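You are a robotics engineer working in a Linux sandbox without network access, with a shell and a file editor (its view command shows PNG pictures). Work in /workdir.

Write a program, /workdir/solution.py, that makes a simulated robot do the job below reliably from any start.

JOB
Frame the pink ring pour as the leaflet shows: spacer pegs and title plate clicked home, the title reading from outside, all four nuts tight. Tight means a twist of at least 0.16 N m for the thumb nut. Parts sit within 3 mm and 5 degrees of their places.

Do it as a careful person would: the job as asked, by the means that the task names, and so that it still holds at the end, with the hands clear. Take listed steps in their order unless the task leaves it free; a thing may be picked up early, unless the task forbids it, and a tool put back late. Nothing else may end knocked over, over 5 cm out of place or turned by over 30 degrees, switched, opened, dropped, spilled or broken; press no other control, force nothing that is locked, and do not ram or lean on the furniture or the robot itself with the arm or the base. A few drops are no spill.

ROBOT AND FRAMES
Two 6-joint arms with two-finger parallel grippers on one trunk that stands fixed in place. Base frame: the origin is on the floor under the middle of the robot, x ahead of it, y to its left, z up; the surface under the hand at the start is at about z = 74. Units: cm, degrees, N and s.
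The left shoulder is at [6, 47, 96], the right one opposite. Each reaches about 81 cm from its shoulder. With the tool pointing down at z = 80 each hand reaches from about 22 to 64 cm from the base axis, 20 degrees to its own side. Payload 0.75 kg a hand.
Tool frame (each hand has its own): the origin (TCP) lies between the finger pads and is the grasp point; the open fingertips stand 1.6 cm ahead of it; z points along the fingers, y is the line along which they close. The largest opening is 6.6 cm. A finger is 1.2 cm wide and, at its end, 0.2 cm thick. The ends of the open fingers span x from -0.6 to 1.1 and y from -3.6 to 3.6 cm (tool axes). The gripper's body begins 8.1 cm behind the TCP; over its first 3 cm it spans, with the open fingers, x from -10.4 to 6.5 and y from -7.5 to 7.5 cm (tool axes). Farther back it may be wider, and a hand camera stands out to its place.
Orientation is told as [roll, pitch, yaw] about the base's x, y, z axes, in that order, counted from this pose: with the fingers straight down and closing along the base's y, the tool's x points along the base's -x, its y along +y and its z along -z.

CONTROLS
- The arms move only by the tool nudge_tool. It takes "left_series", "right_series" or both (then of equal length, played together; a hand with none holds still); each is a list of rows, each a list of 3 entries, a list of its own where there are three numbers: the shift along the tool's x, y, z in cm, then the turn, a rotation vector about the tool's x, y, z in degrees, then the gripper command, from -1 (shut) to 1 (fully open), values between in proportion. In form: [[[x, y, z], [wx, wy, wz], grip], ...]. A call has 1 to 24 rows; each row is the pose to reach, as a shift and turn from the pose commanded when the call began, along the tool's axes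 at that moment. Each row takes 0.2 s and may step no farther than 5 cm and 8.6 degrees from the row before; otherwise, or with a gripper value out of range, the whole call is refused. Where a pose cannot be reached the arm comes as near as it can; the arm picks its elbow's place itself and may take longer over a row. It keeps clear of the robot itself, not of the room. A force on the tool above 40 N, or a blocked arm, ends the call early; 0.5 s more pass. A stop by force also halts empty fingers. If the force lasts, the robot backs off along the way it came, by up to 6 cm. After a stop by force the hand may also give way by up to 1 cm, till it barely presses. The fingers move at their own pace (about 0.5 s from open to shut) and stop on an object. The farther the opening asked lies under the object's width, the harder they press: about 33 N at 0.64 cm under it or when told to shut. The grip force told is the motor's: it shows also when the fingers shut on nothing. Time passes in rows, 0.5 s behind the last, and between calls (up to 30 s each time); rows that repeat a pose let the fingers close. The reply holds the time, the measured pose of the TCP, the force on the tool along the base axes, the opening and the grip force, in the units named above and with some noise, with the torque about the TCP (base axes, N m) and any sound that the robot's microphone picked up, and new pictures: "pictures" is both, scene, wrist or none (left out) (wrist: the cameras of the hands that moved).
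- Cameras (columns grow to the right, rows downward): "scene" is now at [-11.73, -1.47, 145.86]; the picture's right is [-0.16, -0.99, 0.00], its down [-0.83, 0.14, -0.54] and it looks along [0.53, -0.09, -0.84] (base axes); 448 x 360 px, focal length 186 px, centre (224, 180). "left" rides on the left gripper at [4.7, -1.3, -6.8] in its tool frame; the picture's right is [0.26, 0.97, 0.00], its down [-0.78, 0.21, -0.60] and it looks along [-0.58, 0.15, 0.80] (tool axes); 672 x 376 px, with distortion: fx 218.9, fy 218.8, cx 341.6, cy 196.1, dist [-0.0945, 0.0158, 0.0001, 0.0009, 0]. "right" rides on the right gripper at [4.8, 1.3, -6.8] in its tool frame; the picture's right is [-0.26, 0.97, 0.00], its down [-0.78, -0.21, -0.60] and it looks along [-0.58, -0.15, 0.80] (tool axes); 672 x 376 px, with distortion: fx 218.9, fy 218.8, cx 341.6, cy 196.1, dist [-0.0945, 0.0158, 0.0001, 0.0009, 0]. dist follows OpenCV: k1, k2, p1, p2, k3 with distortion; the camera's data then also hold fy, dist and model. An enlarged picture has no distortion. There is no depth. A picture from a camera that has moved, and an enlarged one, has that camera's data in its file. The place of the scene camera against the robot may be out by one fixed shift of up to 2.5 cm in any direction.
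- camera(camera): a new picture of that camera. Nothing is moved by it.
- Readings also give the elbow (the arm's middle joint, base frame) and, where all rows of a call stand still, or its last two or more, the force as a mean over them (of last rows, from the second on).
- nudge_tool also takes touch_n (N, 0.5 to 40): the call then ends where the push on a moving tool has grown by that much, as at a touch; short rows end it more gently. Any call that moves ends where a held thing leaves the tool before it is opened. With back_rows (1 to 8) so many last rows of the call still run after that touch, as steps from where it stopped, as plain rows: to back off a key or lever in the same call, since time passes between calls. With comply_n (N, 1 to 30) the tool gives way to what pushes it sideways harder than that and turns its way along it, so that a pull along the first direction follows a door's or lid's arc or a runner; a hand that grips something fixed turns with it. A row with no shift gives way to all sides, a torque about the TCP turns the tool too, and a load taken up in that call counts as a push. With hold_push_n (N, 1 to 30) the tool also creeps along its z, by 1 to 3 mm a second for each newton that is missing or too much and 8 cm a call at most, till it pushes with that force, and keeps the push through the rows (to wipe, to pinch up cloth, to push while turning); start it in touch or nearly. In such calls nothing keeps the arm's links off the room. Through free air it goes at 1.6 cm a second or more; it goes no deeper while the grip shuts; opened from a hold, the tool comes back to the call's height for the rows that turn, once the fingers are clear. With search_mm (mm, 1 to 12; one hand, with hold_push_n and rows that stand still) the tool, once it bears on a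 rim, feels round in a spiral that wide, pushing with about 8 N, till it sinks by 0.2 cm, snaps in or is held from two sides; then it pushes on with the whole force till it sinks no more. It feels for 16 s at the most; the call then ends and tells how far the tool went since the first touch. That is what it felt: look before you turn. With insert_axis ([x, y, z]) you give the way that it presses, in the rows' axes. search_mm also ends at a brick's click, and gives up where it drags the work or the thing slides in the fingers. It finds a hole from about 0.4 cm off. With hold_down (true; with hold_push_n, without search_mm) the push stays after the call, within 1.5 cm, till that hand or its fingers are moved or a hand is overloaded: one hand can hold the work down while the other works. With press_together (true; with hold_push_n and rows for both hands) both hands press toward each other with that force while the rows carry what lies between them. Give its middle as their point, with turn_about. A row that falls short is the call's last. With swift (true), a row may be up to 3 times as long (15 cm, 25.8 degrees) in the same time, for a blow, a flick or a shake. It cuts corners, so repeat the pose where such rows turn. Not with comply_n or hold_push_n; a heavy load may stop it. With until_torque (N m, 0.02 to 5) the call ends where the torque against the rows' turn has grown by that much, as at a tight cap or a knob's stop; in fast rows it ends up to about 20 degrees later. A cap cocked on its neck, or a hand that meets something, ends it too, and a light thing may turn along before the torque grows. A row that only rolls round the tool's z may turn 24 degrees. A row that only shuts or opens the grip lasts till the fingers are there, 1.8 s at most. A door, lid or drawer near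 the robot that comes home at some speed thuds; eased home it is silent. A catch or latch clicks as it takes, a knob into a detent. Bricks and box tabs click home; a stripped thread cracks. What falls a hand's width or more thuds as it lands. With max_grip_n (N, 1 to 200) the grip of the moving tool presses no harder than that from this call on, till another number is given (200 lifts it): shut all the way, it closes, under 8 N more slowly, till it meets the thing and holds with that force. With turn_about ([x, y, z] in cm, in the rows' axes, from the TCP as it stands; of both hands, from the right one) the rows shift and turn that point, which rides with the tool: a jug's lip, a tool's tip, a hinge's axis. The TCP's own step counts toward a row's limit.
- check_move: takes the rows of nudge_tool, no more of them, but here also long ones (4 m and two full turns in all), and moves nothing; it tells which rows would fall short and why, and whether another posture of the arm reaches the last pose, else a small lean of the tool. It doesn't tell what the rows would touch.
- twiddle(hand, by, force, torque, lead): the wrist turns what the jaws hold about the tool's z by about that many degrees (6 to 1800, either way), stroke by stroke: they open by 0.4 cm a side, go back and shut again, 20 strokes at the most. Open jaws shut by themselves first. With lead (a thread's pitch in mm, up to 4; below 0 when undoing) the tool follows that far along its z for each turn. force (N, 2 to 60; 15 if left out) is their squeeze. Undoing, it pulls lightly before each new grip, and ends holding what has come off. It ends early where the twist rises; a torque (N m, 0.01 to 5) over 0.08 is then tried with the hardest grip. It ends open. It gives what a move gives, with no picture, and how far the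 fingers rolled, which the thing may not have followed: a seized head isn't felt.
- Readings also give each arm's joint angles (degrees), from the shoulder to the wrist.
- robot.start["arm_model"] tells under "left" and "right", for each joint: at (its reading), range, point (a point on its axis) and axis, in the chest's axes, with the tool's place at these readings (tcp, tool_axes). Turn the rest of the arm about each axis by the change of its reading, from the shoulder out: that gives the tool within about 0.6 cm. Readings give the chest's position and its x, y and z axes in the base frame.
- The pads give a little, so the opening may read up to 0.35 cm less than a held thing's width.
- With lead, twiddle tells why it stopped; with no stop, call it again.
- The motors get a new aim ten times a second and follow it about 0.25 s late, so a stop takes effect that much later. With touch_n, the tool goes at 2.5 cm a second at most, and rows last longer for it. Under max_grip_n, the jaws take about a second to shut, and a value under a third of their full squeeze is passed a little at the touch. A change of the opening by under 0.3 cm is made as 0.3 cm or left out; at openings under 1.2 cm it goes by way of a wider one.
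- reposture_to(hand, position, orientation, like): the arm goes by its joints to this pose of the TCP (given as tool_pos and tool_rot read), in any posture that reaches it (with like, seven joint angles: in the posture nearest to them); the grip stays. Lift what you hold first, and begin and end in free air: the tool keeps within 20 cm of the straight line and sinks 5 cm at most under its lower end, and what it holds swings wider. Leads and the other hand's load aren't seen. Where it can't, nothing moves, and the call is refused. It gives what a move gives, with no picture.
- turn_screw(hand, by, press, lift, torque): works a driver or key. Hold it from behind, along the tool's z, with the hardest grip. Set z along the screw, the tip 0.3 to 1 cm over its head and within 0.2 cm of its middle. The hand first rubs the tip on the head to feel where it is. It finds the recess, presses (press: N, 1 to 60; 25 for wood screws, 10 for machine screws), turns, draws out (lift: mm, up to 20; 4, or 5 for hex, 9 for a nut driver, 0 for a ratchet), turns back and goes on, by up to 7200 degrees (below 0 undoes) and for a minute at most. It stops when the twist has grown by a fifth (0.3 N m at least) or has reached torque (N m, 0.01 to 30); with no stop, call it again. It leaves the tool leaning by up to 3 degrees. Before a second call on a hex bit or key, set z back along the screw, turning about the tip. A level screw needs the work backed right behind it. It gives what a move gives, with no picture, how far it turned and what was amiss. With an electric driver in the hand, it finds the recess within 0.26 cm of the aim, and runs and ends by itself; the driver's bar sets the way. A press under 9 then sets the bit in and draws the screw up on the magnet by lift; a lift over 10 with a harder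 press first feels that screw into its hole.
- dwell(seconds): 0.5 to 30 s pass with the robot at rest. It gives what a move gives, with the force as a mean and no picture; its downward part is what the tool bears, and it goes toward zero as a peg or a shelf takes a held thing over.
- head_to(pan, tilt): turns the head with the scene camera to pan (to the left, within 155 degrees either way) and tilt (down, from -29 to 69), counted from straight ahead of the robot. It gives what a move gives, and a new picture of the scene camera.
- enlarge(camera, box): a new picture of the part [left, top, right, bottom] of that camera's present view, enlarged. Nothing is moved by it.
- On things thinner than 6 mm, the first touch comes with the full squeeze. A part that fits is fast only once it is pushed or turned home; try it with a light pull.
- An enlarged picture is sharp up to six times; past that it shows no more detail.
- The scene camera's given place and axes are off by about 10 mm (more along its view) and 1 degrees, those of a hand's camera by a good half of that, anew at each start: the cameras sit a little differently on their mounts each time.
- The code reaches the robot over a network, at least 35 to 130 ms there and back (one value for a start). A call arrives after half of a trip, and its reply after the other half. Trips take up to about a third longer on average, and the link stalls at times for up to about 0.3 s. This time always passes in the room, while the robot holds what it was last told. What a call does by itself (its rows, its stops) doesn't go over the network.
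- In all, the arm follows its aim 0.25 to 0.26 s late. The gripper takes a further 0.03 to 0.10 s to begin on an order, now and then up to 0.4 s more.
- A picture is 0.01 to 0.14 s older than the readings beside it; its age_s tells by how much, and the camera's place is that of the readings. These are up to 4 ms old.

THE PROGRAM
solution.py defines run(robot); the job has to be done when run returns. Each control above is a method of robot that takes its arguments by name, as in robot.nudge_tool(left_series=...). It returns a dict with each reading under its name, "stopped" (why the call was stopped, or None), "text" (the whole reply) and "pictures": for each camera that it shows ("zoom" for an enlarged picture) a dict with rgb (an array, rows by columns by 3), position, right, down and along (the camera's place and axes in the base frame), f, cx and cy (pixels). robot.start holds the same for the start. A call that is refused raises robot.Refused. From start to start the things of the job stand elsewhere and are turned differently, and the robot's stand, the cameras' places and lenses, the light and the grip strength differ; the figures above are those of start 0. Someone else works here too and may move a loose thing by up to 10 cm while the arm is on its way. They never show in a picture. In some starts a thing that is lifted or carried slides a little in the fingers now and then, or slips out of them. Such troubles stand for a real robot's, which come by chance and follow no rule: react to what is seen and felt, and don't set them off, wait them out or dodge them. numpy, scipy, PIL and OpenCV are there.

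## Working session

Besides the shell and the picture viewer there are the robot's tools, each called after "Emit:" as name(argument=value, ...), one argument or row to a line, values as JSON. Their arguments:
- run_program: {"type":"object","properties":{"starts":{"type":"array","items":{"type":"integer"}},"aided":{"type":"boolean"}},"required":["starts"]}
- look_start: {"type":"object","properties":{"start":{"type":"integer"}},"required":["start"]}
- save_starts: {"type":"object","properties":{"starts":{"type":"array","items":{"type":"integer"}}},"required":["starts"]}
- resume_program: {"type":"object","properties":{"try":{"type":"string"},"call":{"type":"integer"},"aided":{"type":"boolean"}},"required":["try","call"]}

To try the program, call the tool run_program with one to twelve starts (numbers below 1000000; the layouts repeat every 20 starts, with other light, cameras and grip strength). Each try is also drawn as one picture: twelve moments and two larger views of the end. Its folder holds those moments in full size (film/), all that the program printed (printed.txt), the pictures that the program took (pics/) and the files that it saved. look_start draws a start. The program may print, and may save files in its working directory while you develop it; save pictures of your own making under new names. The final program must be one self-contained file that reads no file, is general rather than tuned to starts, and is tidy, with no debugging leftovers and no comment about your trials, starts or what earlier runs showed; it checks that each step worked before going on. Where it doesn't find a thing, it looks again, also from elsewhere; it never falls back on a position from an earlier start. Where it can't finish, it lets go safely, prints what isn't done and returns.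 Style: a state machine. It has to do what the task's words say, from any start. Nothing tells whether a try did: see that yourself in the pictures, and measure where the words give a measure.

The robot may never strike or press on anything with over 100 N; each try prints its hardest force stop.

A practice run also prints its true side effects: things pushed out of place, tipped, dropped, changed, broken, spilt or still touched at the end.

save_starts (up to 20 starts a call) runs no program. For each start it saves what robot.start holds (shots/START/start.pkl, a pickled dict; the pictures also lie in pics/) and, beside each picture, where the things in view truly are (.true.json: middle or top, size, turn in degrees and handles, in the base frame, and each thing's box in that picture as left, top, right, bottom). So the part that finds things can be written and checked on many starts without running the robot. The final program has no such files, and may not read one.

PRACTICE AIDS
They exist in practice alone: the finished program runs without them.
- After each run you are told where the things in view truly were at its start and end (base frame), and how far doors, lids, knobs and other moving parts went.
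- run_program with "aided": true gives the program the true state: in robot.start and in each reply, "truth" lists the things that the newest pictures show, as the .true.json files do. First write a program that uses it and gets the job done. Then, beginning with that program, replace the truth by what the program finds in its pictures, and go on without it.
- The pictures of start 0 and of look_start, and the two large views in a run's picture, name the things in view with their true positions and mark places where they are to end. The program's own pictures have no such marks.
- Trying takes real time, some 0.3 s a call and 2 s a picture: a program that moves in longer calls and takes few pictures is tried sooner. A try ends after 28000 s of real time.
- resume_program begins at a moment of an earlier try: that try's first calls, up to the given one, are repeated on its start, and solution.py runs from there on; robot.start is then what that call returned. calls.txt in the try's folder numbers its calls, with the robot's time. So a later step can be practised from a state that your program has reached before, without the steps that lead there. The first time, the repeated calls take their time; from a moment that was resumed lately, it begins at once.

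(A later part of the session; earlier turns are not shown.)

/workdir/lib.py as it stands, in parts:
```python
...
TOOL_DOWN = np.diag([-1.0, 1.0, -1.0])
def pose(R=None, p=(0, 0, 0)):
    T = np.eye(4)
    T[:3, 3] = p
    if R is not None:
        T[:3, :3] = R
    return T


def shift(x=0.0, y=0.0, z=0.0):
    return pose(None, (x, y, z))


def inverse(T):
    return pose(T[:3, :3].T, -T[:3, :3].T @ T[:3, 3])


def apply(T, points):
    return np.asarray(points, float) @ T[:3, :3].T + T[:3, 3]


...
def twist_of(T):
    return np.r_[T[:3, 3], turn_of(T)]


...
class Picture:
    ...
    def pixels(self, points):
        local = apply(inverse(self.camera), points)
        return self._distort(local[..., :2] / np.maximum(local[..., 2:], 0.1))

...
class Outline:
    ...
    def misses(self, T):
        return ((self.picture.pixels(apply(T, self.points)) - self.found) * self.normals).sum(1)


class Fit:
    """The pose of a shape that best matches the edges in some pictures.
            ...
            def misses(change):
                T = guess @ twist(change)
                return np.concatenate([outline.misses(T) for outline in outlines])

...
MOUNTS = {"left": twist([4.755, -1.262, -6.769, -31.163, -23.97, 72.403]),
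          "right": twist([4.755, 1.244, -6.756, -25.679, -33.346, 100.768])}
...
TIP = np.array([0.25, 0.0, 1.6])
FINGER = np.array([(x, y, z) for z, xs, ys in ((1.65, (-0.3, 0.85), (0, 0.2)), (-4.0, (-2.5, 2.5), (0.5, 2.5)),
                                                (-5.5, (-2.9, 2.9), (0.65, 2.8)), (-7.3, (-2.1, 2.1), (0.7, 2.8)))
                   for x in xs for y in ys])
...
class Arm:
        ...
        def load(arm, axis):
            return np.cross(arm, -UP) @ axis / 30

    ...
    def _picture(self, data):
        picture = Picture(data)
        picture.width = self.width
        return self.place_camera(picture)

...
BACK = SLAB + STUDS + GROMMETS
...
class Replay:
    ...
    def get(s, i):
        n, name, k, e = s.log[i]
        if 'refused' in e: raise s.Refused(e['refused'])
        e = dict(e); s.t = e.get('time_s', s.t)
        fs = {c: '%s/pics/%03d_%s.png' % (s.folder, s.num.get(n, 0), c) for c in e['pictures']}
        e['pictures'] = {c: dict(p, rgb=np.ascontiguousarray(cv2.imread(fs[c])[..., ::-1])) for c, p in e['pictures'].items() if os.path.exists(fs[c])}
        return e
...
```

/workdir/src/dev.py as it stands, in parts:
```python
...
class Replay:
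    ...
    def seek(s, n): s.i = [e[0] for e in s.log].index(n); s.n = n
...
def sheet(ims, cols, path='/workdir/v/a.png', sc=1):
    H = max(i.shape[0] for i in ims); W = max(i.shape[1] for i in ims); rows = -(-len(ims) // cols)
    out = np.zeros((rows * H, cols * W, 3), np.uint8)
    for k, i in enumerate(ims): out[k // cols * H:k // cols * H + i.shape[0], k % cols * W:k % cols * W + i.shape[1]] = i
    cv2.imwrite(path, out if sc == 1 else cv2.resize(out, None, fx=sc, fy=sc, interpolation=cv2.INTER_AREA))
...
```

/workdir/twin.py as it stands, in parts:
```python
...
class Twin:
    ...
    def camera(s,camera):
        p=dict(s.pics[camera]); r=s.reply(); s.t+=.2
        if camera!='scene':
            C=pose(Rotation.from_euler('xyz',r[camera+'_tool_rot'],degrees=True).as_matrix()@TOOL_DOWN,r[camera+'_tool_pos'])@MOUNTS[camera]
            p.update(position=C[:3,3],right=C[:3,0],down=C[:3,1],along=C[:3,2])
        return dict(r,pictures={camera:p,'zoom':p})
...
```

View /workdir/v/a.png

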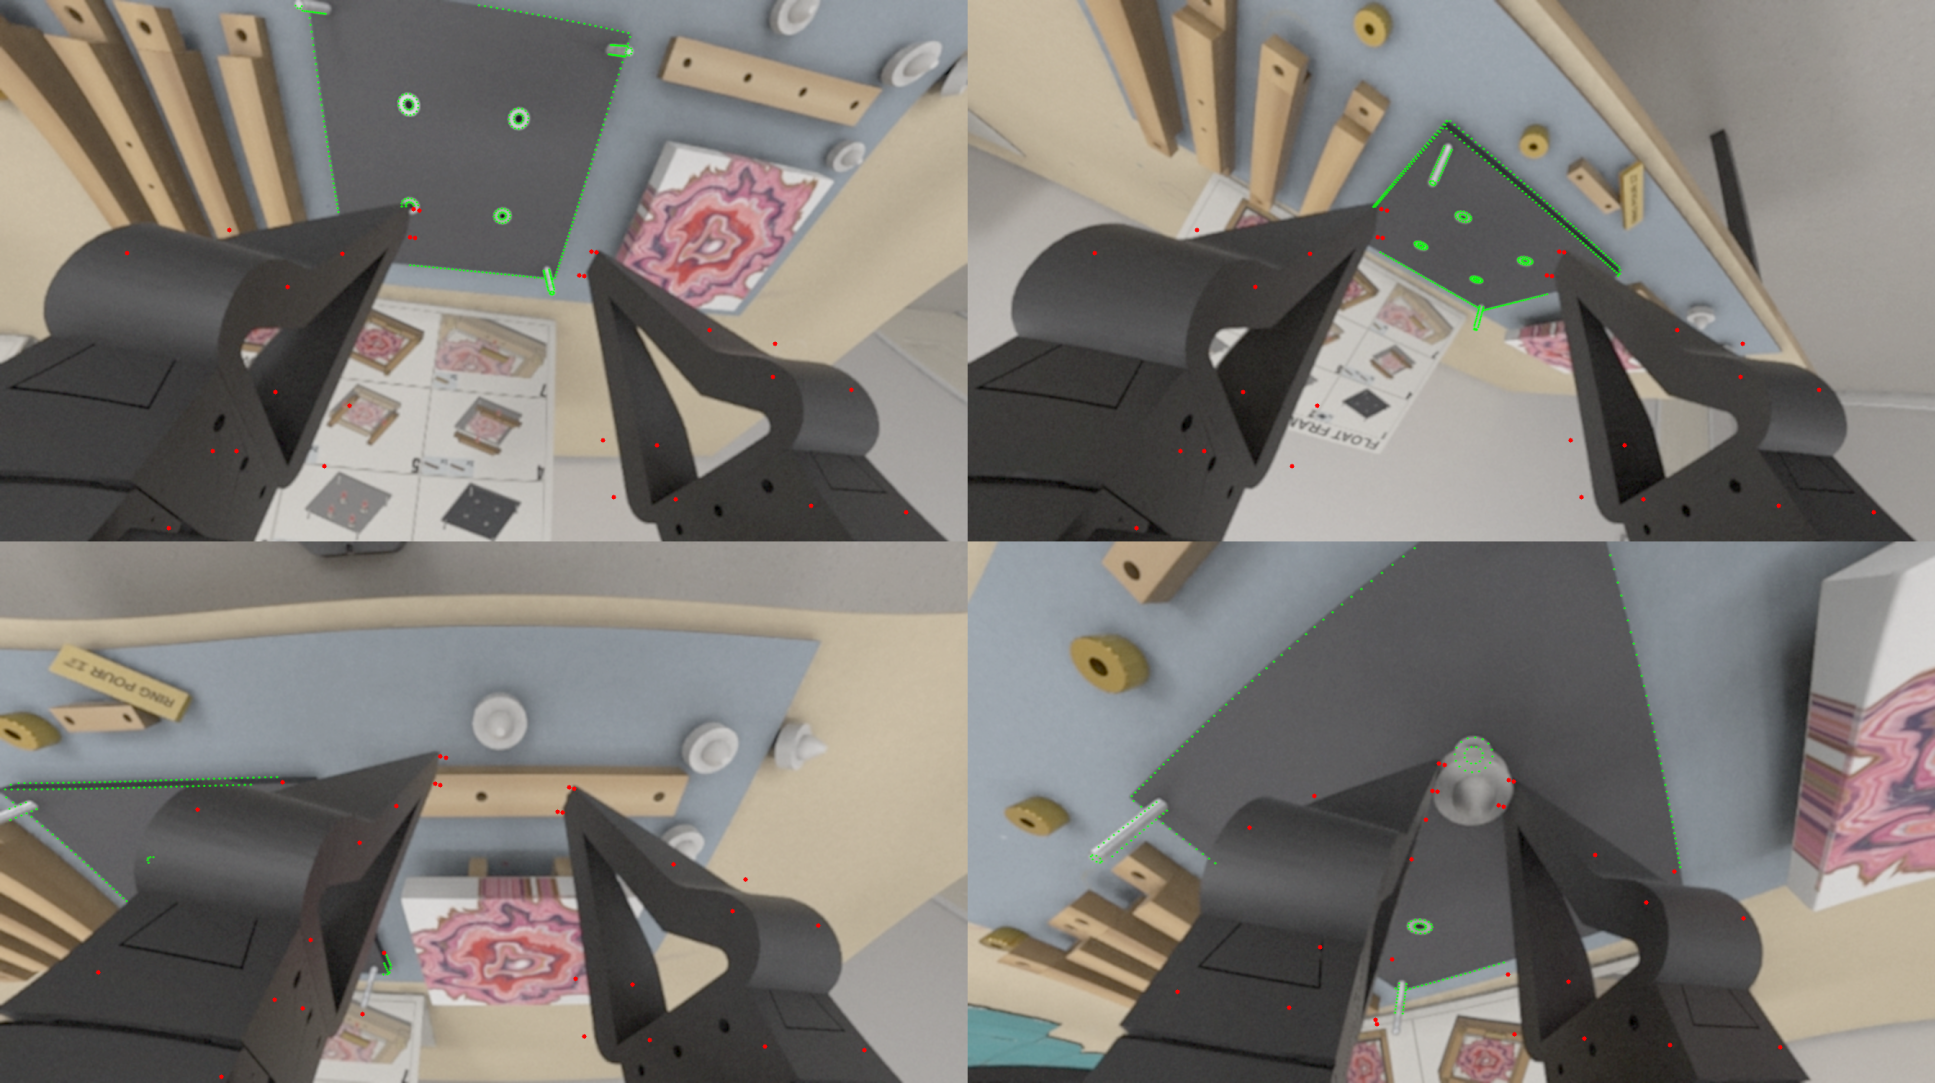

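```bash
cd /workdir; cat > an36.py <<'E'
from an12 import *
ims=[]
for folder,name in (('048_start78','left'),('036_start45','left'),('048_start65','left'),('036_start28','left'),('036_start36','left'),('048_start48','left')):
    r=Replay('runs/'+folder); job=pickle.load(open(sorted(glob.glob('runs/%s/ck_*_survey.pkl'%folder))[0],'rb'))[2]; a=job.arms[name=='right']
    n=[e[0] for e in r.log if e[1]=='camera' and e[2]['camera']==name][2]
    r.seek(n); a.width=6.6; w=a._picture(r.get(r.i)['pictures'][a.name])
    print(folder,twist_of(inverse(MOUNTS[name])@a.mount),a.offsets)
    sc=4; im=cv2.resize(w.rgb[...,::-1],None,fx=sc,fy=sc,interpolation=cv2.INTER_CUBIC); im=(255*(im/255.)**.6).astype(np.uint8)
    for side in (-1,1):
        for u,v in w.pixels(apply(w.tool,(FINGER[:4]+[0,a.width/2,0])*[1,side,1])): cv2.circle(im,(int((u+.5)*sc),int((v+.5)*sc)),3,(0,0,255),-1)
    c=(w.pixels(apply(w.tool,TIP))*sc).astype(int); ims.append(im[c[1]-200:c[1]+200,c[0]-480:c[0]+480])
sheet(ims,2)
E
python3 an36.py
```

```text
048_start78 [-0.42  0.05 -2.25 -0.37 -0.03  0.05] [ 0.65  0.09 -0.   -1.98 -0.79 -0.08]
036_start45 [ 0.31 -0.24 -1.37 -0.17  0.05 -0.06] [ 0.96  0.12 -0.24 -1.65 -2.    0.91]
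048_start65 [ 0.09  0.77  0.65  0.56 -0.12 -0.16] [ 0.89  0.19 -0.24 -1.68 -1.98  0.99]
036_start28 [ 0.25 -0.36 -1.18  0.07  0.02 -0.11] [-0.66 -0.11  0.11  2.51 -0.3   1.82]
036_start36 [ 0.44  0.4   1.24  0.07 -0.26 -0.36] [-0.88 -0.36 -0.03  2.52  1.07  1.98]
048_start48 [ 0.05 -0.36 -0.3  -0.92 -0.15 -0.22] [-0.72 -0.07  0.13  2.48 -0.3   2.06]
```

View /workdir/v/a.png

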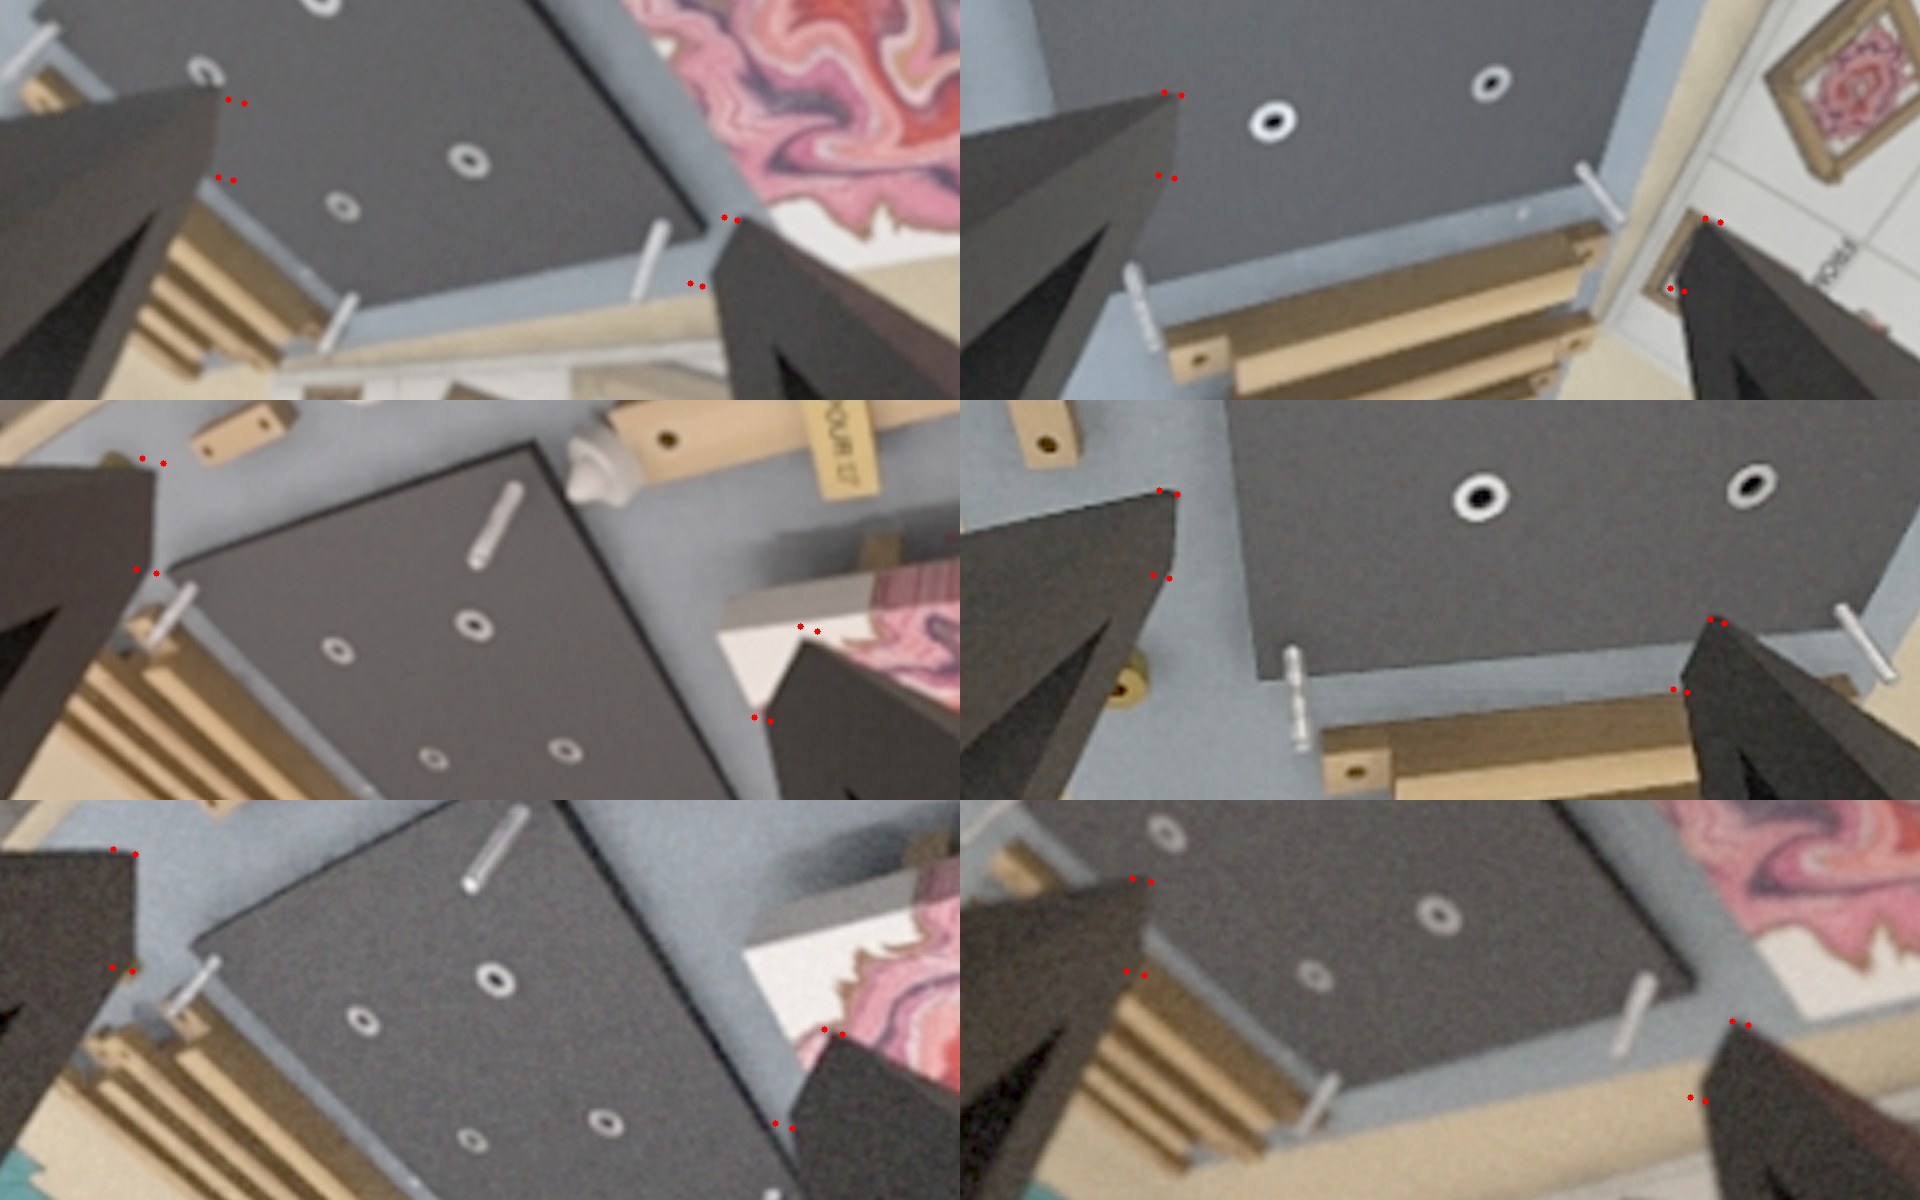

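```bash
cd /workdir; cat > an38.py <<'E'
from an12 import *
folder=sys.argv[1]; name=sys.argv[2]
r=Replay('runs/'+folder); job=pickle.load(open(sorted(glob.glob('runs/%s/ck_*_survey.pkl'%folder))[0],'rb'))[2]; a=job.arms[name=='right']
ns=[e[0] for e in r.log if e[1]=='camera' and e[2]['camera']==name][:9]
for scale in (0.94,0.97,1,1.03):
    Q=[];D=[]
    for n in ns:
        r.seek(n); a.width=6.6; d=dict(r.get(r.i)['pictures'][name]); d['f']*=scale; d['fy']*=scale; w=a._picture(d)
        T=job.bench.home; T=shift(*(w.camera[:3,2]*((T[:3,3]-w.camera[:3,3])@w.camera[:3,2])*(scale-1)))@T
        f=Fit([w],BACK,T,(3,3,3,5,5,5),(12,8,5,3,2,2)); m=f.outlines[0].misses(f.pose)
        Q.append(f.quality); D.append([np.sqrt((m[f.matched]**2).mean()),np.linalg.norm(T[:3,3]-w.camera[:3,3]),*twist_of(inverse(job.bench.home)@f.pose)])
    print(scale,np.array(Q),np.array(D)[:,0])
    if scale==1: print(np.array(D)[:,1:])
E
python3 an38.py 048_start78 left;  python3 an38.py 048_start65 left; cat runs/048_start78/pics/*left.json | head -60 | tr -d ' \n' | cut -c1-900
```

```text
0.94 [0.89 0.82 0.87 0.77 0.9  0.8  0.93 0.93 0.88] [0.48 0.58 0.44 0.49 0.38 0.49 0.43 0.4  0.49]
0.97 [0.97 0.88 0.96 0.92 0.92 0.99 0.98 0.94 0.91] [0.38 0.4  0.41 0.42 0.35 0.39 0.4  0.37 0.43]
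1 [0.97 0.94 0.98 0.97 0.93 0.99 0.98 0.94 0.92] [0.29 0.39 0.36 0.32 0.34 0.31 0.36 0.37 0.46]
[[28.03  0.    0.05 -0.03  0.01  0.07  0.08]
 [31.71 -0.03 -0.02  0.04 -0.13  0.04 -0.12]
 [36.53 -0.01  0.01 -0.05 -0.03 -0.1  -0.04]
 [25.6  -0.04  0.02  0.02 -0.08 -0.04 -0.07]
 [42.9   0.08 -0.06 -0.05 -0.03  0.02  0.11]
 [31.49 -0.01  0.01  0.05 -0.28  0.21 -0.06]
 [26.05 -0.01  0.    0.02  0.    0.27 -0.07]
 [37.54  0.01 -0.   -0.02 -0.15  0.11 -0.04]
 [35.03  0.03 -0.02 -0.01  0.01  0.08  0.08]]
1.03 [0.97 0.94 0.96 0.9  0.93 0.97 0.97 0.92 0.91] [0.4  0.47 0.41 0.42 0.39 0.42 0.39 0.4  0.46]
0.94 [0.89 0.97 0.95 0.84 0.95 0.94 0.89 0.89 0.9 ] [0.4  0.46 0.39 0.52 0.43 0.47 0.46 0.47 0.5 ]
0.97 [0.95 0.97 0.95 0.95 0.96 0.96 0.97 0.95 0.95] [0.3  0.36 0.31 0.41 0.36 0.36 0.43 0.35 0.39]
1 [1.   0.97 0.94 0.98 0.94 0.97 0.96 1.   0.97] [0.31 0.33 0.28 0.31 0.34 0.34 0.33 0.35 0.35]
[[28.57 -0.02  0.04  0.04  0.19  0.16 -0.04]
 [36.   -0.   -0.03  0.   -0.16  0.05 -0.01]
 [42.32  0.03 -0.02 -0.04 -0.05 -0.08  0.03]
 [27.56  0.    0.   -0.   -0.07 -0.12 -0.03]
 [40.09  0.   -0.02  0.01  0.05 -0.06 -0.01]
 [24.85 -0.01 -0.01  0.04  0.11  0.18  0.01]
 [27.2   0.03 -0.   -0.01 -0.11 -0.02  0.06]
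 [24.77  0.01  0.01 -0.01  0.01  0.   -0.05]
 [32.96 -0.03  0.   -0.01 -0.02 -0.06  0.  ]]
1.03 [0.95 0.97 0.94 0.95 0.94 0.95 0.95 0.94 0.95] [0.35 0.4  0.33 0.49 0.39 0.34 0.42 0.49 0.45]
{"position":[31.73,20.25,112.39],"right":[-0.2544,0.9669,0.0179],"down":[0.7857,0.1959,0.5868],"along":[0.5638,0.1634,-0.8095],"f":218.9,"cx":341.6,"cy":196.1,"fy":218.8,"dist":[-0.0945,0.0158,0.0001,0.0009,0],"model":"radial","age_s":0.117}{"position":[44.15,11.09,100.62],"right":[-0.1428,0.9897,-0.0038],"down":[0.7919,0.1166,0.5994],"along":[0.5937,0.0825,-0.8005],"f":218.9,"cx":341.6,"cy":196.1,"fy":218.8,"dist":[-0.0945,0.0158,0.0001,0.0009,0],"model":"radial","age_s":0.107}{"position":[37.4,26.59,94.66],"right":[0.9283,0.2601,0.2655],"down":[-0.0983,-0.5172,0.8502],"along":[0.3585,-0.8153,-0.4545],"f":218.9,"cx":341.6,"cy":196.1,"fy":218.8,"dist":[-0.0945,0.0158,0.0001,0.0009,0],"model":"radial","age_s":0.105}{"position":[44.25,35.71,96.24],"right":[0.6125,0.6682,-0.4222],"down":[0.6339,-0.0962,0.7674],"along":[0.4721,-0.7377,-0.4825],"f":218.9,"cx":341.6,"cy":196.1,"fy":218.8,"dist
```

```bash
cd /workdir; cat > an39.py <<'E'
from an12 import *
def tool(e,name): return pose(Rotation.from_euler("xyz", e[name + "_tool_rot"], degrees=True).as_matrix() @ TOOL_DOWN, e[name+'_tool_pos'])
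def told(p):
    U,_,V=np.linalg.svd(np.stack([p["right"],p["down"],p["along"]],1)); return pose(U@V,p['position'])
for f in sorted(glob.glob('runs/036_*')+glob.glob('runs/048_*')+glob.glob('runs/035_*')):
    log=pickle.load(open(f+'/log.pkl','rb')); e=log[0][3]
    print(f[5:],*[twist_of(inverse(MOUNTS[n])@inverse(tool(e,n))@told(e['pictures'][n])) for n in ('left','right')])
log=pickle.load(open('runs/048_start78/log.pkl','rb'))
print(log[0][3].keys()); print(log[0][3].get('text','')[:1500]); print([e for e in log if e[1]=='camera'][2])
E
python3 an39.py
```

```text
035_start20 [ 0.03  0.02 -0.01  0.02  0.11  0.1 ] [ 0.02 -0.02 -0.05  0.    0.09  0.06]
035_start21 [ 0.01 -0.02 -0.04 -0.01 -0.05  0.03] [ 0.01 -0.03 -0.01 -0.02 -0.07  0.06]
035_start22 [ 0.02  0.02  0.01  0.07  0.04 -0.03] [ 0.03 -0.    0.    0.05  0.01  0.05]
035_start24 [-0.01 -0.   -0.03 -0.07 -0.06 -0.  ] [-0.04  0.01 -0.01 -0.06  0.    0.08]
035_start25 [ 0.    0.01  0.01  0.06 -0.03  0.07] [-0.   -0.02 -0.01 -0.02 -0.06  0.06]
035_start26 [ 0.   -0.02  0.02 -0.07  0.04 -0.04] [ 0.04 -0.01 -0.02 -0.09  0.03 -0.08]
035_start29 [-0.01  0.02  0.   -0.16  0.05  0.1 ] [-0.02  0.01  0.01 -0.07  0.12  0.08]
035_start30 [ 0.01 -0.01 -0.01 -0.05 -0.05  0.07] [ 0.05 -0.01 -0.02 -0.08  0.    0.07]
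035_start34 [-0.01 -0.26  0.01  0.1   0.04  0.09] [-0.01 -0.   -0.    0.09 -0.01  0.06]
035_start35 [ 0.03  0.    0.01 -0.08 -0.09  0.02] [ 0.02 -0.01 -0.   -0.12 -0.04  0.04]
035_start37 [ 0.02  0.05  0.03 -0.02 -0.03  0.05] [ 0.01  0.01  0.04 -0.04 -0.05  0.13]
035_start38 [ 0.01 -0.01 -0.01  0.   -0.08  0.06] [-0.01  0.    0.02  0.05 -0.07  0.03]
036_start23 [ 0.01 -0.    0.    0.04  0.1   0.06] [-0.   -0.04 -0.01  0.04  0.06  0.05]
036_start27 [-0.03  0.    0.02  0.05 -0.02 -0.09] [-0.02  0.04 -0.01 -0.03  0.   -0.08]
036_start28 [ 0.03 -0.03 -0.01 -0.04 -0.04  0.12] [ 0.03 -0.01 -0.03 -0.09 -0.01  0.09]
036_start31 [-0.01 -0.03 -0.01  0.06 -0.01  0.1 ] [ 0.02 -0.02  0.02  0.01 -0.    0.06]
036_start32 [ 0.01 -0.01 -0.    0.01 -0.07  0.04] [ 0.   -0.   -0.   -0.01 -0.02  0.05]
036_start33 [-0.01  0.02  0.02  0.02 -0.1   0.04] [ 0.03 -0.   -0.01 -0.05 -0.07  0.05]
036_start36 [ 0.    0.04  0.04  0.09 -0.03  0.11] [-0.01  0.04  0.05 -0.   -0.02  0.07]
036_start39 [-0.01 -0.02  0.    0.08 -0.05 -0.04] [ 0.02  0.03  0.02  0.07 -0.03 -0.01]
036_start42 [-0.02 -0.02 -0.01 -0.01  0.07  0.07] [-0.02 -0.01 -0.02  0.01  0.02  0.02]
036_start45 [-0.   -0.03  0.05 -0.07  0.02  0.03] [-0.    0.01 -0.   -0.06  0.03 -0.  ]
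036_start55 [ 0.02  0.02  0.02  0.   -0.07 -0.02] [-0.01  0.01  0.01 -0.04 -0.04  0.07]
036_start58 [ 0.04 -0.01 -0.    0.02 -0.01  0.03] [-0.   -0.02  0.01  0.02  0.08  0.05]
048_start40 [-0.02 -0.06  0.01 -0.04 -0.06  0.06] [-0.01 -0.02 -0.01 -0.02 -0.05 -0.02]
048_start41 [ 0.01 -0.1  -0.02 -0.01 -0.   -0.04] [-0.   -0.01  0.01 -0.03 -0.05 -0.03]
048_start44 [-0.01 -0.01 -0.04  0.01  0.02  0.04] [-0.    0.   -0.03  0.03  0.09 -0.02]
048_start46 [ 0.02  0.03 -0.03 -0.01 -0.04  0.01] [ 0.01 -0.02 -0.02 -0.01 -0.01  0.01]
048_start48 [-0.01  0.01 -0.   -0.02 -0.09  0.01] [-0.02  0.04 -0.01 -0.07 -0.07  0.05]
048_start49 [ 0.01  0.02 -0.02  0.03 -0.02  0.01] [ 0.06 -0.04 -0.01 -0.08 -0.03 -0.06]
048_start50 [ 0.01  0.01 -0.02 -0.01  0.06  0.04] [-0.01  0.02 -0.   -0.02 -0.04  0.04]
048_start53 [ 0.02  0.03  0.01 -0.07 -0.02  0.02] [ 0.01 -0.01 -0.03 -0.05  0.04 -0.02]
048_start54 [-0.01  0.01 -0.01  0.06 -0.09  0.  ] [ 0.04 -0.04  0.01 -0.08 -0.17 -0.05]
048_start57 [-0.   -0.01 -0.01 -0.02  0.05  0.03] [-0.   -0.02  0.01  0.04  0.04  0.  ]
048_start65 [ 0.03 -0.07 -0.01  0.04 -0.14  0.03] [ 0.03 -0.01 -0.05 -0.03 -0.07  0.04]
048_start78 [ 0.02  0.03  0.8   0.03 -0.05  0.1 ] [ 0.03 -0.01 -0.02  0.02 -0.04  0.05]
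dict_keys(['stopped', 'text', 'time_s', 'left_tool_pos', 'left_tool_rot', 'left_contact_force', 'left_torque', 'left_width', 'left_gripper_force', 'left_joint angles', 'left_elbow', 'right_tool_pos', 'right_tool_rot', 'right_contact_force', 'right_torque', 'right_width', 'right_gripper_force', 'right_joint angles', 'right_elbow', 'chest position', 'chest axes', 'head pan, tilt', 'arm_model', 'pictures'])
time_s: 0.0
left_tool_pos: [35.91, 21.45, 106.2]
left_tool_rot: [0.8, 0.9, 0.0]
left_contact_force: [-0.2, 0.4, -0.5]
left_torque: [-0.01, -0.01, -0.02]
left_width: 6.59
left_gripper_force: 0.1
left_joint angles: [40.5, 7.5, 0.0, 80.2, 0.0, 93.6, 40.4]
left_elbow: [13.42, 40.6, 125.01]
right_tool_pos: [34.47, -7.01, 102.36]
right_tool_rot: [-1.1, 0.8, 0.4]
right_contact_force: [-0.3, 0.1, -0.7]
right_torque: [0.02, 0.0, -0.02]
right_width: 6.59
right_gripper_force: 0.0
right_joint angles: [54.5, 28.9, 0.0, 55.4, 0.1, 97.1, 54.1]
right_elbow: [17.49, -30.9, 119.4]
chest position: [0.0, 0.0, 96.01]
chest axes: [[1.0, 0.0004, 0.0], [-0.0004, 1.0, 0.0], [0.0, 0.0, 1.0]]
head pan, tilt: [9.1, 50.5]
(11, 'camera', {'camera': 'left'}, {'stopped': None, 'text': 'taken', 'taken': '', 'pictures': {'left': {'position': array([37.4 , 26.59, 94.66]), 'right': array([0.93, 0.26, 0.27]), 'down': array([-0.1 , -0.52,  0.85]), 'along': array([ 0.36, -0.82, -0.45]), 'f': 218.9, 'cx': 341.6, 'cy': 196.1, 'fy': 218.8, 'dist': array([-0.09,  0.02,  0.  ,  0.  ,  0.  ]), 'model': 'radial', 'age_s': 0.105}}})
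```

```bash
cd /workdir; cat > an39.py <<'E'
from an12 import *
def tool(e,name): return pose(Rotation.from_euler("xyz", e[name + "_tool_rot"], degrees=True).as_matrix() @ TOOL_DOWN, e[name+'_tool_pos'])
def told(p):
    U,_,V=np.linalg.svd(np.stack([p["right"],p["down"],p["along"]],1)); return pose(U@V,p['position'])
np.set_printoptions(precision=3)
for f in ('035_start34','035_start29','048_start41','048_start78','048_start49','048_start54','036_start36'):
    log=pickle.load(open('runs/'+f+'/log.pkl','rb'))
    for n in ('left','right'):
        e=log[0][3]; D=[]
        first=twist_of(inverse(MOUNTS[n])@inverse(tool(e,n))@told(e['pictures'][n]))
        for _,name,k,x in log[1:]:
            if n+'_tool_pos' in x: e=x
            if name=='camera' and k['camera']==n: D.append(twist_of(inverse(MOUNTS[n])@inverse(tool(e,n))@told(x['pictures'][n])))
        D=np.array(D); print(f,n,first,'\n   med9',np.median(D[:9],0),'all',np.median(D,0),'sd',D.std(0))
E
python3 an39.py
```

```text
035_start34 left [-0.015 -0.263  0.006  0.101  0.042  0.093] 
   med9 [ 0.005 -0.264  0.003  0.041  0.007  0.022] all [ 0.005 -0.256 -0.002  0.054 -0.006  0.026] sd [0.019 0.017 0.013 0.038 0.048 0.041]
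035_start34 right [-0.005 -0.004 -0.004  0.091 -0.006  0.058] 
   med9 [ 0.013  0.005 -0.018  0.013 -0.036  0.041] all [ 0.008  0.003 -0.007 -0.019  0.024  0.006] sd [0.023 0.021 0.019 0.074 0.087 0.12 ]
035_start29 left [-0.013  0.021  0.002 -0.162  0.051  0.095] 
   med9 [-0.008  0.01  -0.001  0.007  0.032  0.106] all [-0.007  0.01  -0.    -0.01   0.043  0.083] sd [0.016 0.014 0.014 0.087 0.072 0.061]
035_start29 right [-0.023  0.01   0.006 -0.074  0.123  0.075] 
   med9 [-0.004  0.006 -0.018 -0.133  0.012  0.061] all [ 0.011 -0.001 -0.01  -0.04   0.038 -0.015] sd [0.021 0.016 0.017 0.097 0.063 0.151]
048_start41 left [ 0.011 -0.099 -0.018 -0.013 -0.004 -0.04 ] 
   med9 [ 0.002 -0.055 -0.015  0.024 -0.012 -0.042] all [ 0.002 -0.067 -0.003  0.016 -0.012 -0.035] sd [0.019 0.019 0.018 0.051 0.085 0.077]
048_start41 right [-0.003 -0.009  0.006 -0.027 -0.053 -0.031] 
   med9 [ 0.036 -0.01  -0.016  0.034  0.006  0.006] all [ 0.012  0.005 -0.005  0.004  0.038 -0.032] sd [0.028 0.025 0.023 0.054 0.111 0.11 ]
048_start78 left [ 0.02   0.026  0.803  0.033 -0.047  0.104] 
   med9 [ 0.012 -0.005  0.808  0.035 -0.035  0.059] all [ 0.012 -0.005  0.81   0.032 -0.036  0.068] sd [0.013 0.013 0.013 0.038 0.03  0.019]
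048_start78 right [ 0.025 -0.005 -0.021  0.021 -0.045  0.047] 
   med9 [-0.001 -0.028 -0.007 -0.032 -0.041  0.061] all [-0.001 -0.028 -0.007 -0.032 -0.041  0.061] sd [0.024 0.02  0.015 0.019 0.045 0.024]
048_start49 left [ 0.011  0.021 -0.019  0.031 -0.018  0.013] 
   med9 [ 0.007  0.002  0.008 -0.026 -0.031  0.029] all [ 0.009  0.003  0.002 -0.003 -0.022  0.011] sd [0.02  0.018 0.018 0.031 0.042 0.026]
048_start49 right [ 0.061 -0.043 -0.015 -0.078 -0.025 -0.059] 
   med9 [ 0.015 -0.006 -0.008 -0.011 -0.019 -0.007] all [ 0.018  0.     0.002  0.007 -0.009 -0.03 ] sd [0.036 0.022 0.019 0.044 0.114 0.115]
048_start54 left [-0.01   0.01  -0.012  0.061 -0.09   0.004] 
   med9 [ 0.007  0.017  0.003 -0.043 -0.083 -0.021] all [ 0.009  0.007 -0.003 -0.035 -0.102  0.012] sd [0.016 0.02  0.017 0.098 0.058 0.057]
048_start54 right [ 0.038 -0.041  0.015 -0.081 -0.174 -0.052] 
   med9 [ 0.02  -0.    -0.002  0.079 -0.088 -0.001] all [ 0.008  0.006 -0.007  0.026 -0.03  -0.022] sd [0.029 0.019 0.016 0.081 0.15  0.061]
036_start36 left [ 0.002  0.039  0.04   0.087 -0.03   0.11 ] 
   med9 [-0.002  0.008  0.015  0.048 -0.039  0.071] all [-0.005  0.003  0.011  0.048 -0.036  0.054] sd [0.015 0.014 0.017 0.023 0.037 0.046]
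036_start36 right [-0.011  0.037  0.052 -0.005 -0.023  0.07 ] 
   med9 [-0.011  0.002  0.004 -0.007 -0.044  0.058] all [ 0.005 -0.006 -0.004 -0.015 -0.     0.034] sd [0.023 0.023 0.022 0.049 0.049 0.09 ]
```

```bash
cd /workdir; sed -n 1,106p runs/048_start46/out.txt | grep -v "watch\|bring\|rub" | cut -c1-200; ls runs/048_start46/ | grep "f_02[4-9]\|f_03[01]"; python3 - <<'E'
from lib import *
import glob
fs=['f_0242_ex0','f_0257_held0','f_0257_held1','f_0284_ex0','f_0308_ex0','f_0364_ex0']
ims=[cv2.imread('runs/048_start46/%s.jpg'%f) for f in fs]
ims=[cv2.resize(i,None,fx=376/i.shape[0],fy=376/i.shape[0],interpolation=cv2.INTER_AREA)[:,:672] for i in ims if i is not None]
sheet(ims,2,sc=1.3)
E
```

```text
== #0 0s prepare
  learned left 9 offsets [ 1.23 -0.02 -0.3  -1.05  0.28  1.57] back [50.5  -8.62 75.9  -0.7   0.  ]
  learned right 9 offsets [-0.74 -0.46  0.09  2.48  0.12  1.22] back [51.26 -7.92 75.88 -0.16  0.  ]
== #51 85s survey
  survey 1.8s picture [54.3 15.6 -0.1]; upper rail [ 53.1 -40.7  -0.2]; upper rail [ 53.2 -29.6  -0.1]; lower rail [ 48.3 -23.9  -3.8]; drilled rail [ 46.1 -35.2   1.3]; spacer peg [39.1 20.4 -0.2]; s
== #55 85s choose
  plan 0.6s back [51.27 -7.92 75.88 -0.14  0.  ] seat 2 stay True
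== #55 85s take
  examine spacer peg #58 q 0.97 [34.23 15.9  76.32 -0.21  0.34] (was [34.73 16.03 76.28 -0.22  0.  ]) 0.3s
  grasp left #65 tip [34.18 15.92 75.75] miss [-0.1   0.01  0.04] rot [0.01 0.46 0.07] F [-2.5  2.6  2.3] w 2.45
== #66 104s insert
  locate #70 [51.28 -7.85 75.89 -0.12  0.18] d [ 0.02  0.06  0.01  0.17 -0.03  0.02]
  held #70 True [  -0.04    0.05    1.08   20.95 -155.22   -2.05] w 2.45
  lineup 1.07 #75 tip [46.97 -3.56 77.19] miss [ 0.02  0.04 -0.18] rot [ 0.31 -0.35  0.01] F [ 1.3 -0.8  0.6] w 2.45
    #80 127s nudge_tool: heard: snap
== #83 132s verify
  locate #85 [51.2  -7.82 75.91 -0.23  0.12] d [-0.06  0.1   0.02  0.07 -0.1  -0.1 ]
  examine spacer peg #86 q 0.96 [47.03 -3.57 76.74 -0.23  0.25] (was [46.97 -3.56 76.7  -0.23  0.12]) 0.3s
  measured #86 spacer peg [ 0.06 -0.02  0.04  0.    0.2 ] fast True
== #86 132s choose
  plan 0.5s back [51.26 -7.92 75.88 -0.13  0.  ] seat 3 stay True
== #86 132s take
  examine spacer peg #90 q 0.93 [41.22  7.78 76.7   1.12  0.2 ] (was [41.9   8.   76.28 -0.22  0.  ]) 0.3s
  grasp right #96 tip [41.32  7.84 76.25] miss [0.08 0.01 0.17] rot [-0.01 -0.01  0.04] F [-4.2 -7.   2. ] w 2.45
== #97 153s insert
  locate #101 [51.36 -7.93 75.9  -0.29  0.25] d [ 0.07  0.01  0.01 -0.01 -0.25 -0.06]
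  held #101 True [   0.1    -0.04    1.06   79.16 -134.98  -13.03] w 2.45
  lineup 1.10 #104 tip [ 47.18 -12.16  77.23] miss [ 0.01 -0.01  0.03] rot [ 0.18  0.03 -0.18] F [-2.9 -3.3  2. ] w 2.45
    #109 172s nudge_tool: heard: snap
== #112 177s verify
  locate #114 [51.48 -7.76 75.89 -0.35  0.21] d [ 0.05  0.02  0.01  0.03 -0.2  -0.05]
  examine spacer peg #115 q 0.99 [ 47.17 -11.96  76.84  -0.35   1.18] (was [ 47.2  -11.98  76.67  -0.35   0.21]) 0.3s
  measured #115 spacer peg [-0.03  0.02  0.17 -0.01  1.37] fast True
== #115 177s choose
  plan 0.3s back [51.43 -7.78 75.88 -0.29  0.  ] seat 0 stay True
== #115 177s take
== #115 177s relay
  best_spot 0.8s spacer peg 3.92 [35.09  6.73 76.28 -0.22  0.  ]
  best_spot 0.6s spacer peg 3.92 [35.09  6.73 76.28 -0.22  0.  ]
  examine spacer peg #119 q 0.94 [38.55 20.23 76.27  2.11 33.22] (was [39.15 20.41 76.28 -0.22  0.  ]) 0.5s
  examine spacer peg #122 q 0.98 [38.49 20.25 76.26  2.1  33.1 ] (was [38.55 20.23 76.27  2.11 33.22]) 0.4s
  grasp left #129 tip [38.87 20.18 75.75] miss [ 0.04 -0.06  0.08] rot [ 0.3  -0.44  0.05] F [-2.8  2.1  2.1] w 2.43
  held #134 True [  0.41   0.06   1.04  42.67 159.13   6.91] w 2.43
  lineup 0.19 #141 tip [35.15  6.68 75.88] miss [ 0.02 -0.02  0.1 ] rot [-0.16  0.21 -0.09] F [-3.   3.1  1.6] w 2.43
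== #144 222s take
  examine spacer peg #148 q 0.94 [35.08  6.66 76.2  74.78  0.27] (was [35.09  6.73 76.28 74.78  0.  ]) 0.4s
  grasp right #153 tip [35.19  6.59 75.76] miss [ 0.12 -0.06  0.06] rot [ 0.14  0.11 -0.18] F [-4.  -5.3  1.1] w 2.45
== #154 240s insert
  locate #158 [51.46 -7.72 75.94 -0.35  0.09] d [ 0.02  0.06  0.06 -0.03 -0.09 -0.07]
  held #158 True [   0.14   -0.02    1.14  -22.09 -162.23   -0.57] w 2.45
  lineup 0.83 #167 tip [ 55.67 -12.01  77.11] miss [-0.01 -0.06 -0.31] rot [ 0.2   0.33 -0.13] F [-1.9 -1.3  1.7] w 2.45
    #172 265s nudge_tool: heard: snap
== #175 270s verify
  locate #177 [51.58 -7.65 75.92 -0.    0.08] d [ 0.01  0.06  0.04 -0.06 -0.04 -0.07]
  examine spacer peg #178 q 0.93 [ 55.77 -11.93  76.83  -0.02   2.21] (was [ 55.83 -11.9   76.73  -0.     0.08]) 0.4s
  measured #178 spacer peg [-0.07 -0.03  0.1  -0.02  2.21] fast True
== #178 270s choose
  plan 0.2s back [51.57 -7.7  75.88  0.06  0.  ] seat 1 stay True
== #178 270s take
== #178 270s relay
  best_spot 0.6s spacer peg 5.63 [35.09  6.73 76.28 -0.22  0.  ]
  examine spacer peg #182 q 0.95 [46.47 27.82 76.45 -0.99  0.27] (was [46.98 28.38 76.28 -0.22  0.  ]) 0.4s
  grasp left #188 tip [46.29 27.92 75.83] miss [-0.19  0.11  0.15] rot [0.01 0.37 0.02] F [-3.9  2.   4.7] w 2.45
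  examine spacer peg #192 q 0.80 [ 35.01   6.77  77.83 -45.24   1.44] (was [ 35.02   6.55  77.84 -45.45   0.04]) 3.5s
  held #192 True [   0.22    0.05    1.    -23.73 -178.39    2.35] w 2.45
  lineup 0.09 #199 tip [35.    6.77 75.77] miss [-0.02  0.05  0.09] rot [-0.1   0.14 -0.01] F [-1.1  0.6  2. ] w 2.45
== #202 309s take
  examine spacer peg #206 q 0.97 [ 35.01   6.66  76.18 -45.22   0.21] (was [ 35.09   6.73  76.28 -45.22   0.  ]) 0.4s
  grasp right #212 tip [35.01  6.71 75.76] miss [0.   0.04 0.1 ] rot [-0.05  0.02 -0.36] F [-3.3 -5.4  2.1] w 2.45
== #213 328s insert
  locate #217 [51.55 -7.69 75.93  0.05  0.11] d [-0.01  0.02  0.04 -0.05 -0.09  0.  ]
  held #217 True [  0.12  -0.03   1.18 128.91 -99.15 -26.22] w 2.45
  lineup 0.88 #228 tip [55.85 -3.3  77.17] miss [ 0.03  0.08 -0.21] rot [ 0.57 -0.01 -0.08] F [-2.  -2.8  0.2] w 2.45
    #233 356s nudge_tool: heard: snap
== #236 362s verify
  locate #238 [51.64 -7.57 75.92 -0.01  0.09] d [ 0.01  0.05  0.04 -0.06 -0.07 -0.09]
  examine spacer peg #239 q 1.00 [55.84 -3.34 76.79 -0.01  0.48] (was [55.89 -3.32 76.72 -0.01  0.09]) 0.4s
  measured #239 spacer peg [-0.05 -0.02  0.07 -0.    0.43] fast True
== #239 362s choose
== #239 362s take_painting
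  examine picture #242 q 0.96 [54.31 15.51 77.22 -0.17  0.2 ] (was [54.3  15.6  77.2  -0.11  0.42]) 0.1s
f_0242_ex0.jpg
f_0257_held0.jpg
f_0257_held1.jpg
f_0284_ex0.jpg
f_0296_ex0.jpg
f_0308_ex0.jpg
f_0319_ex0.jpg
```

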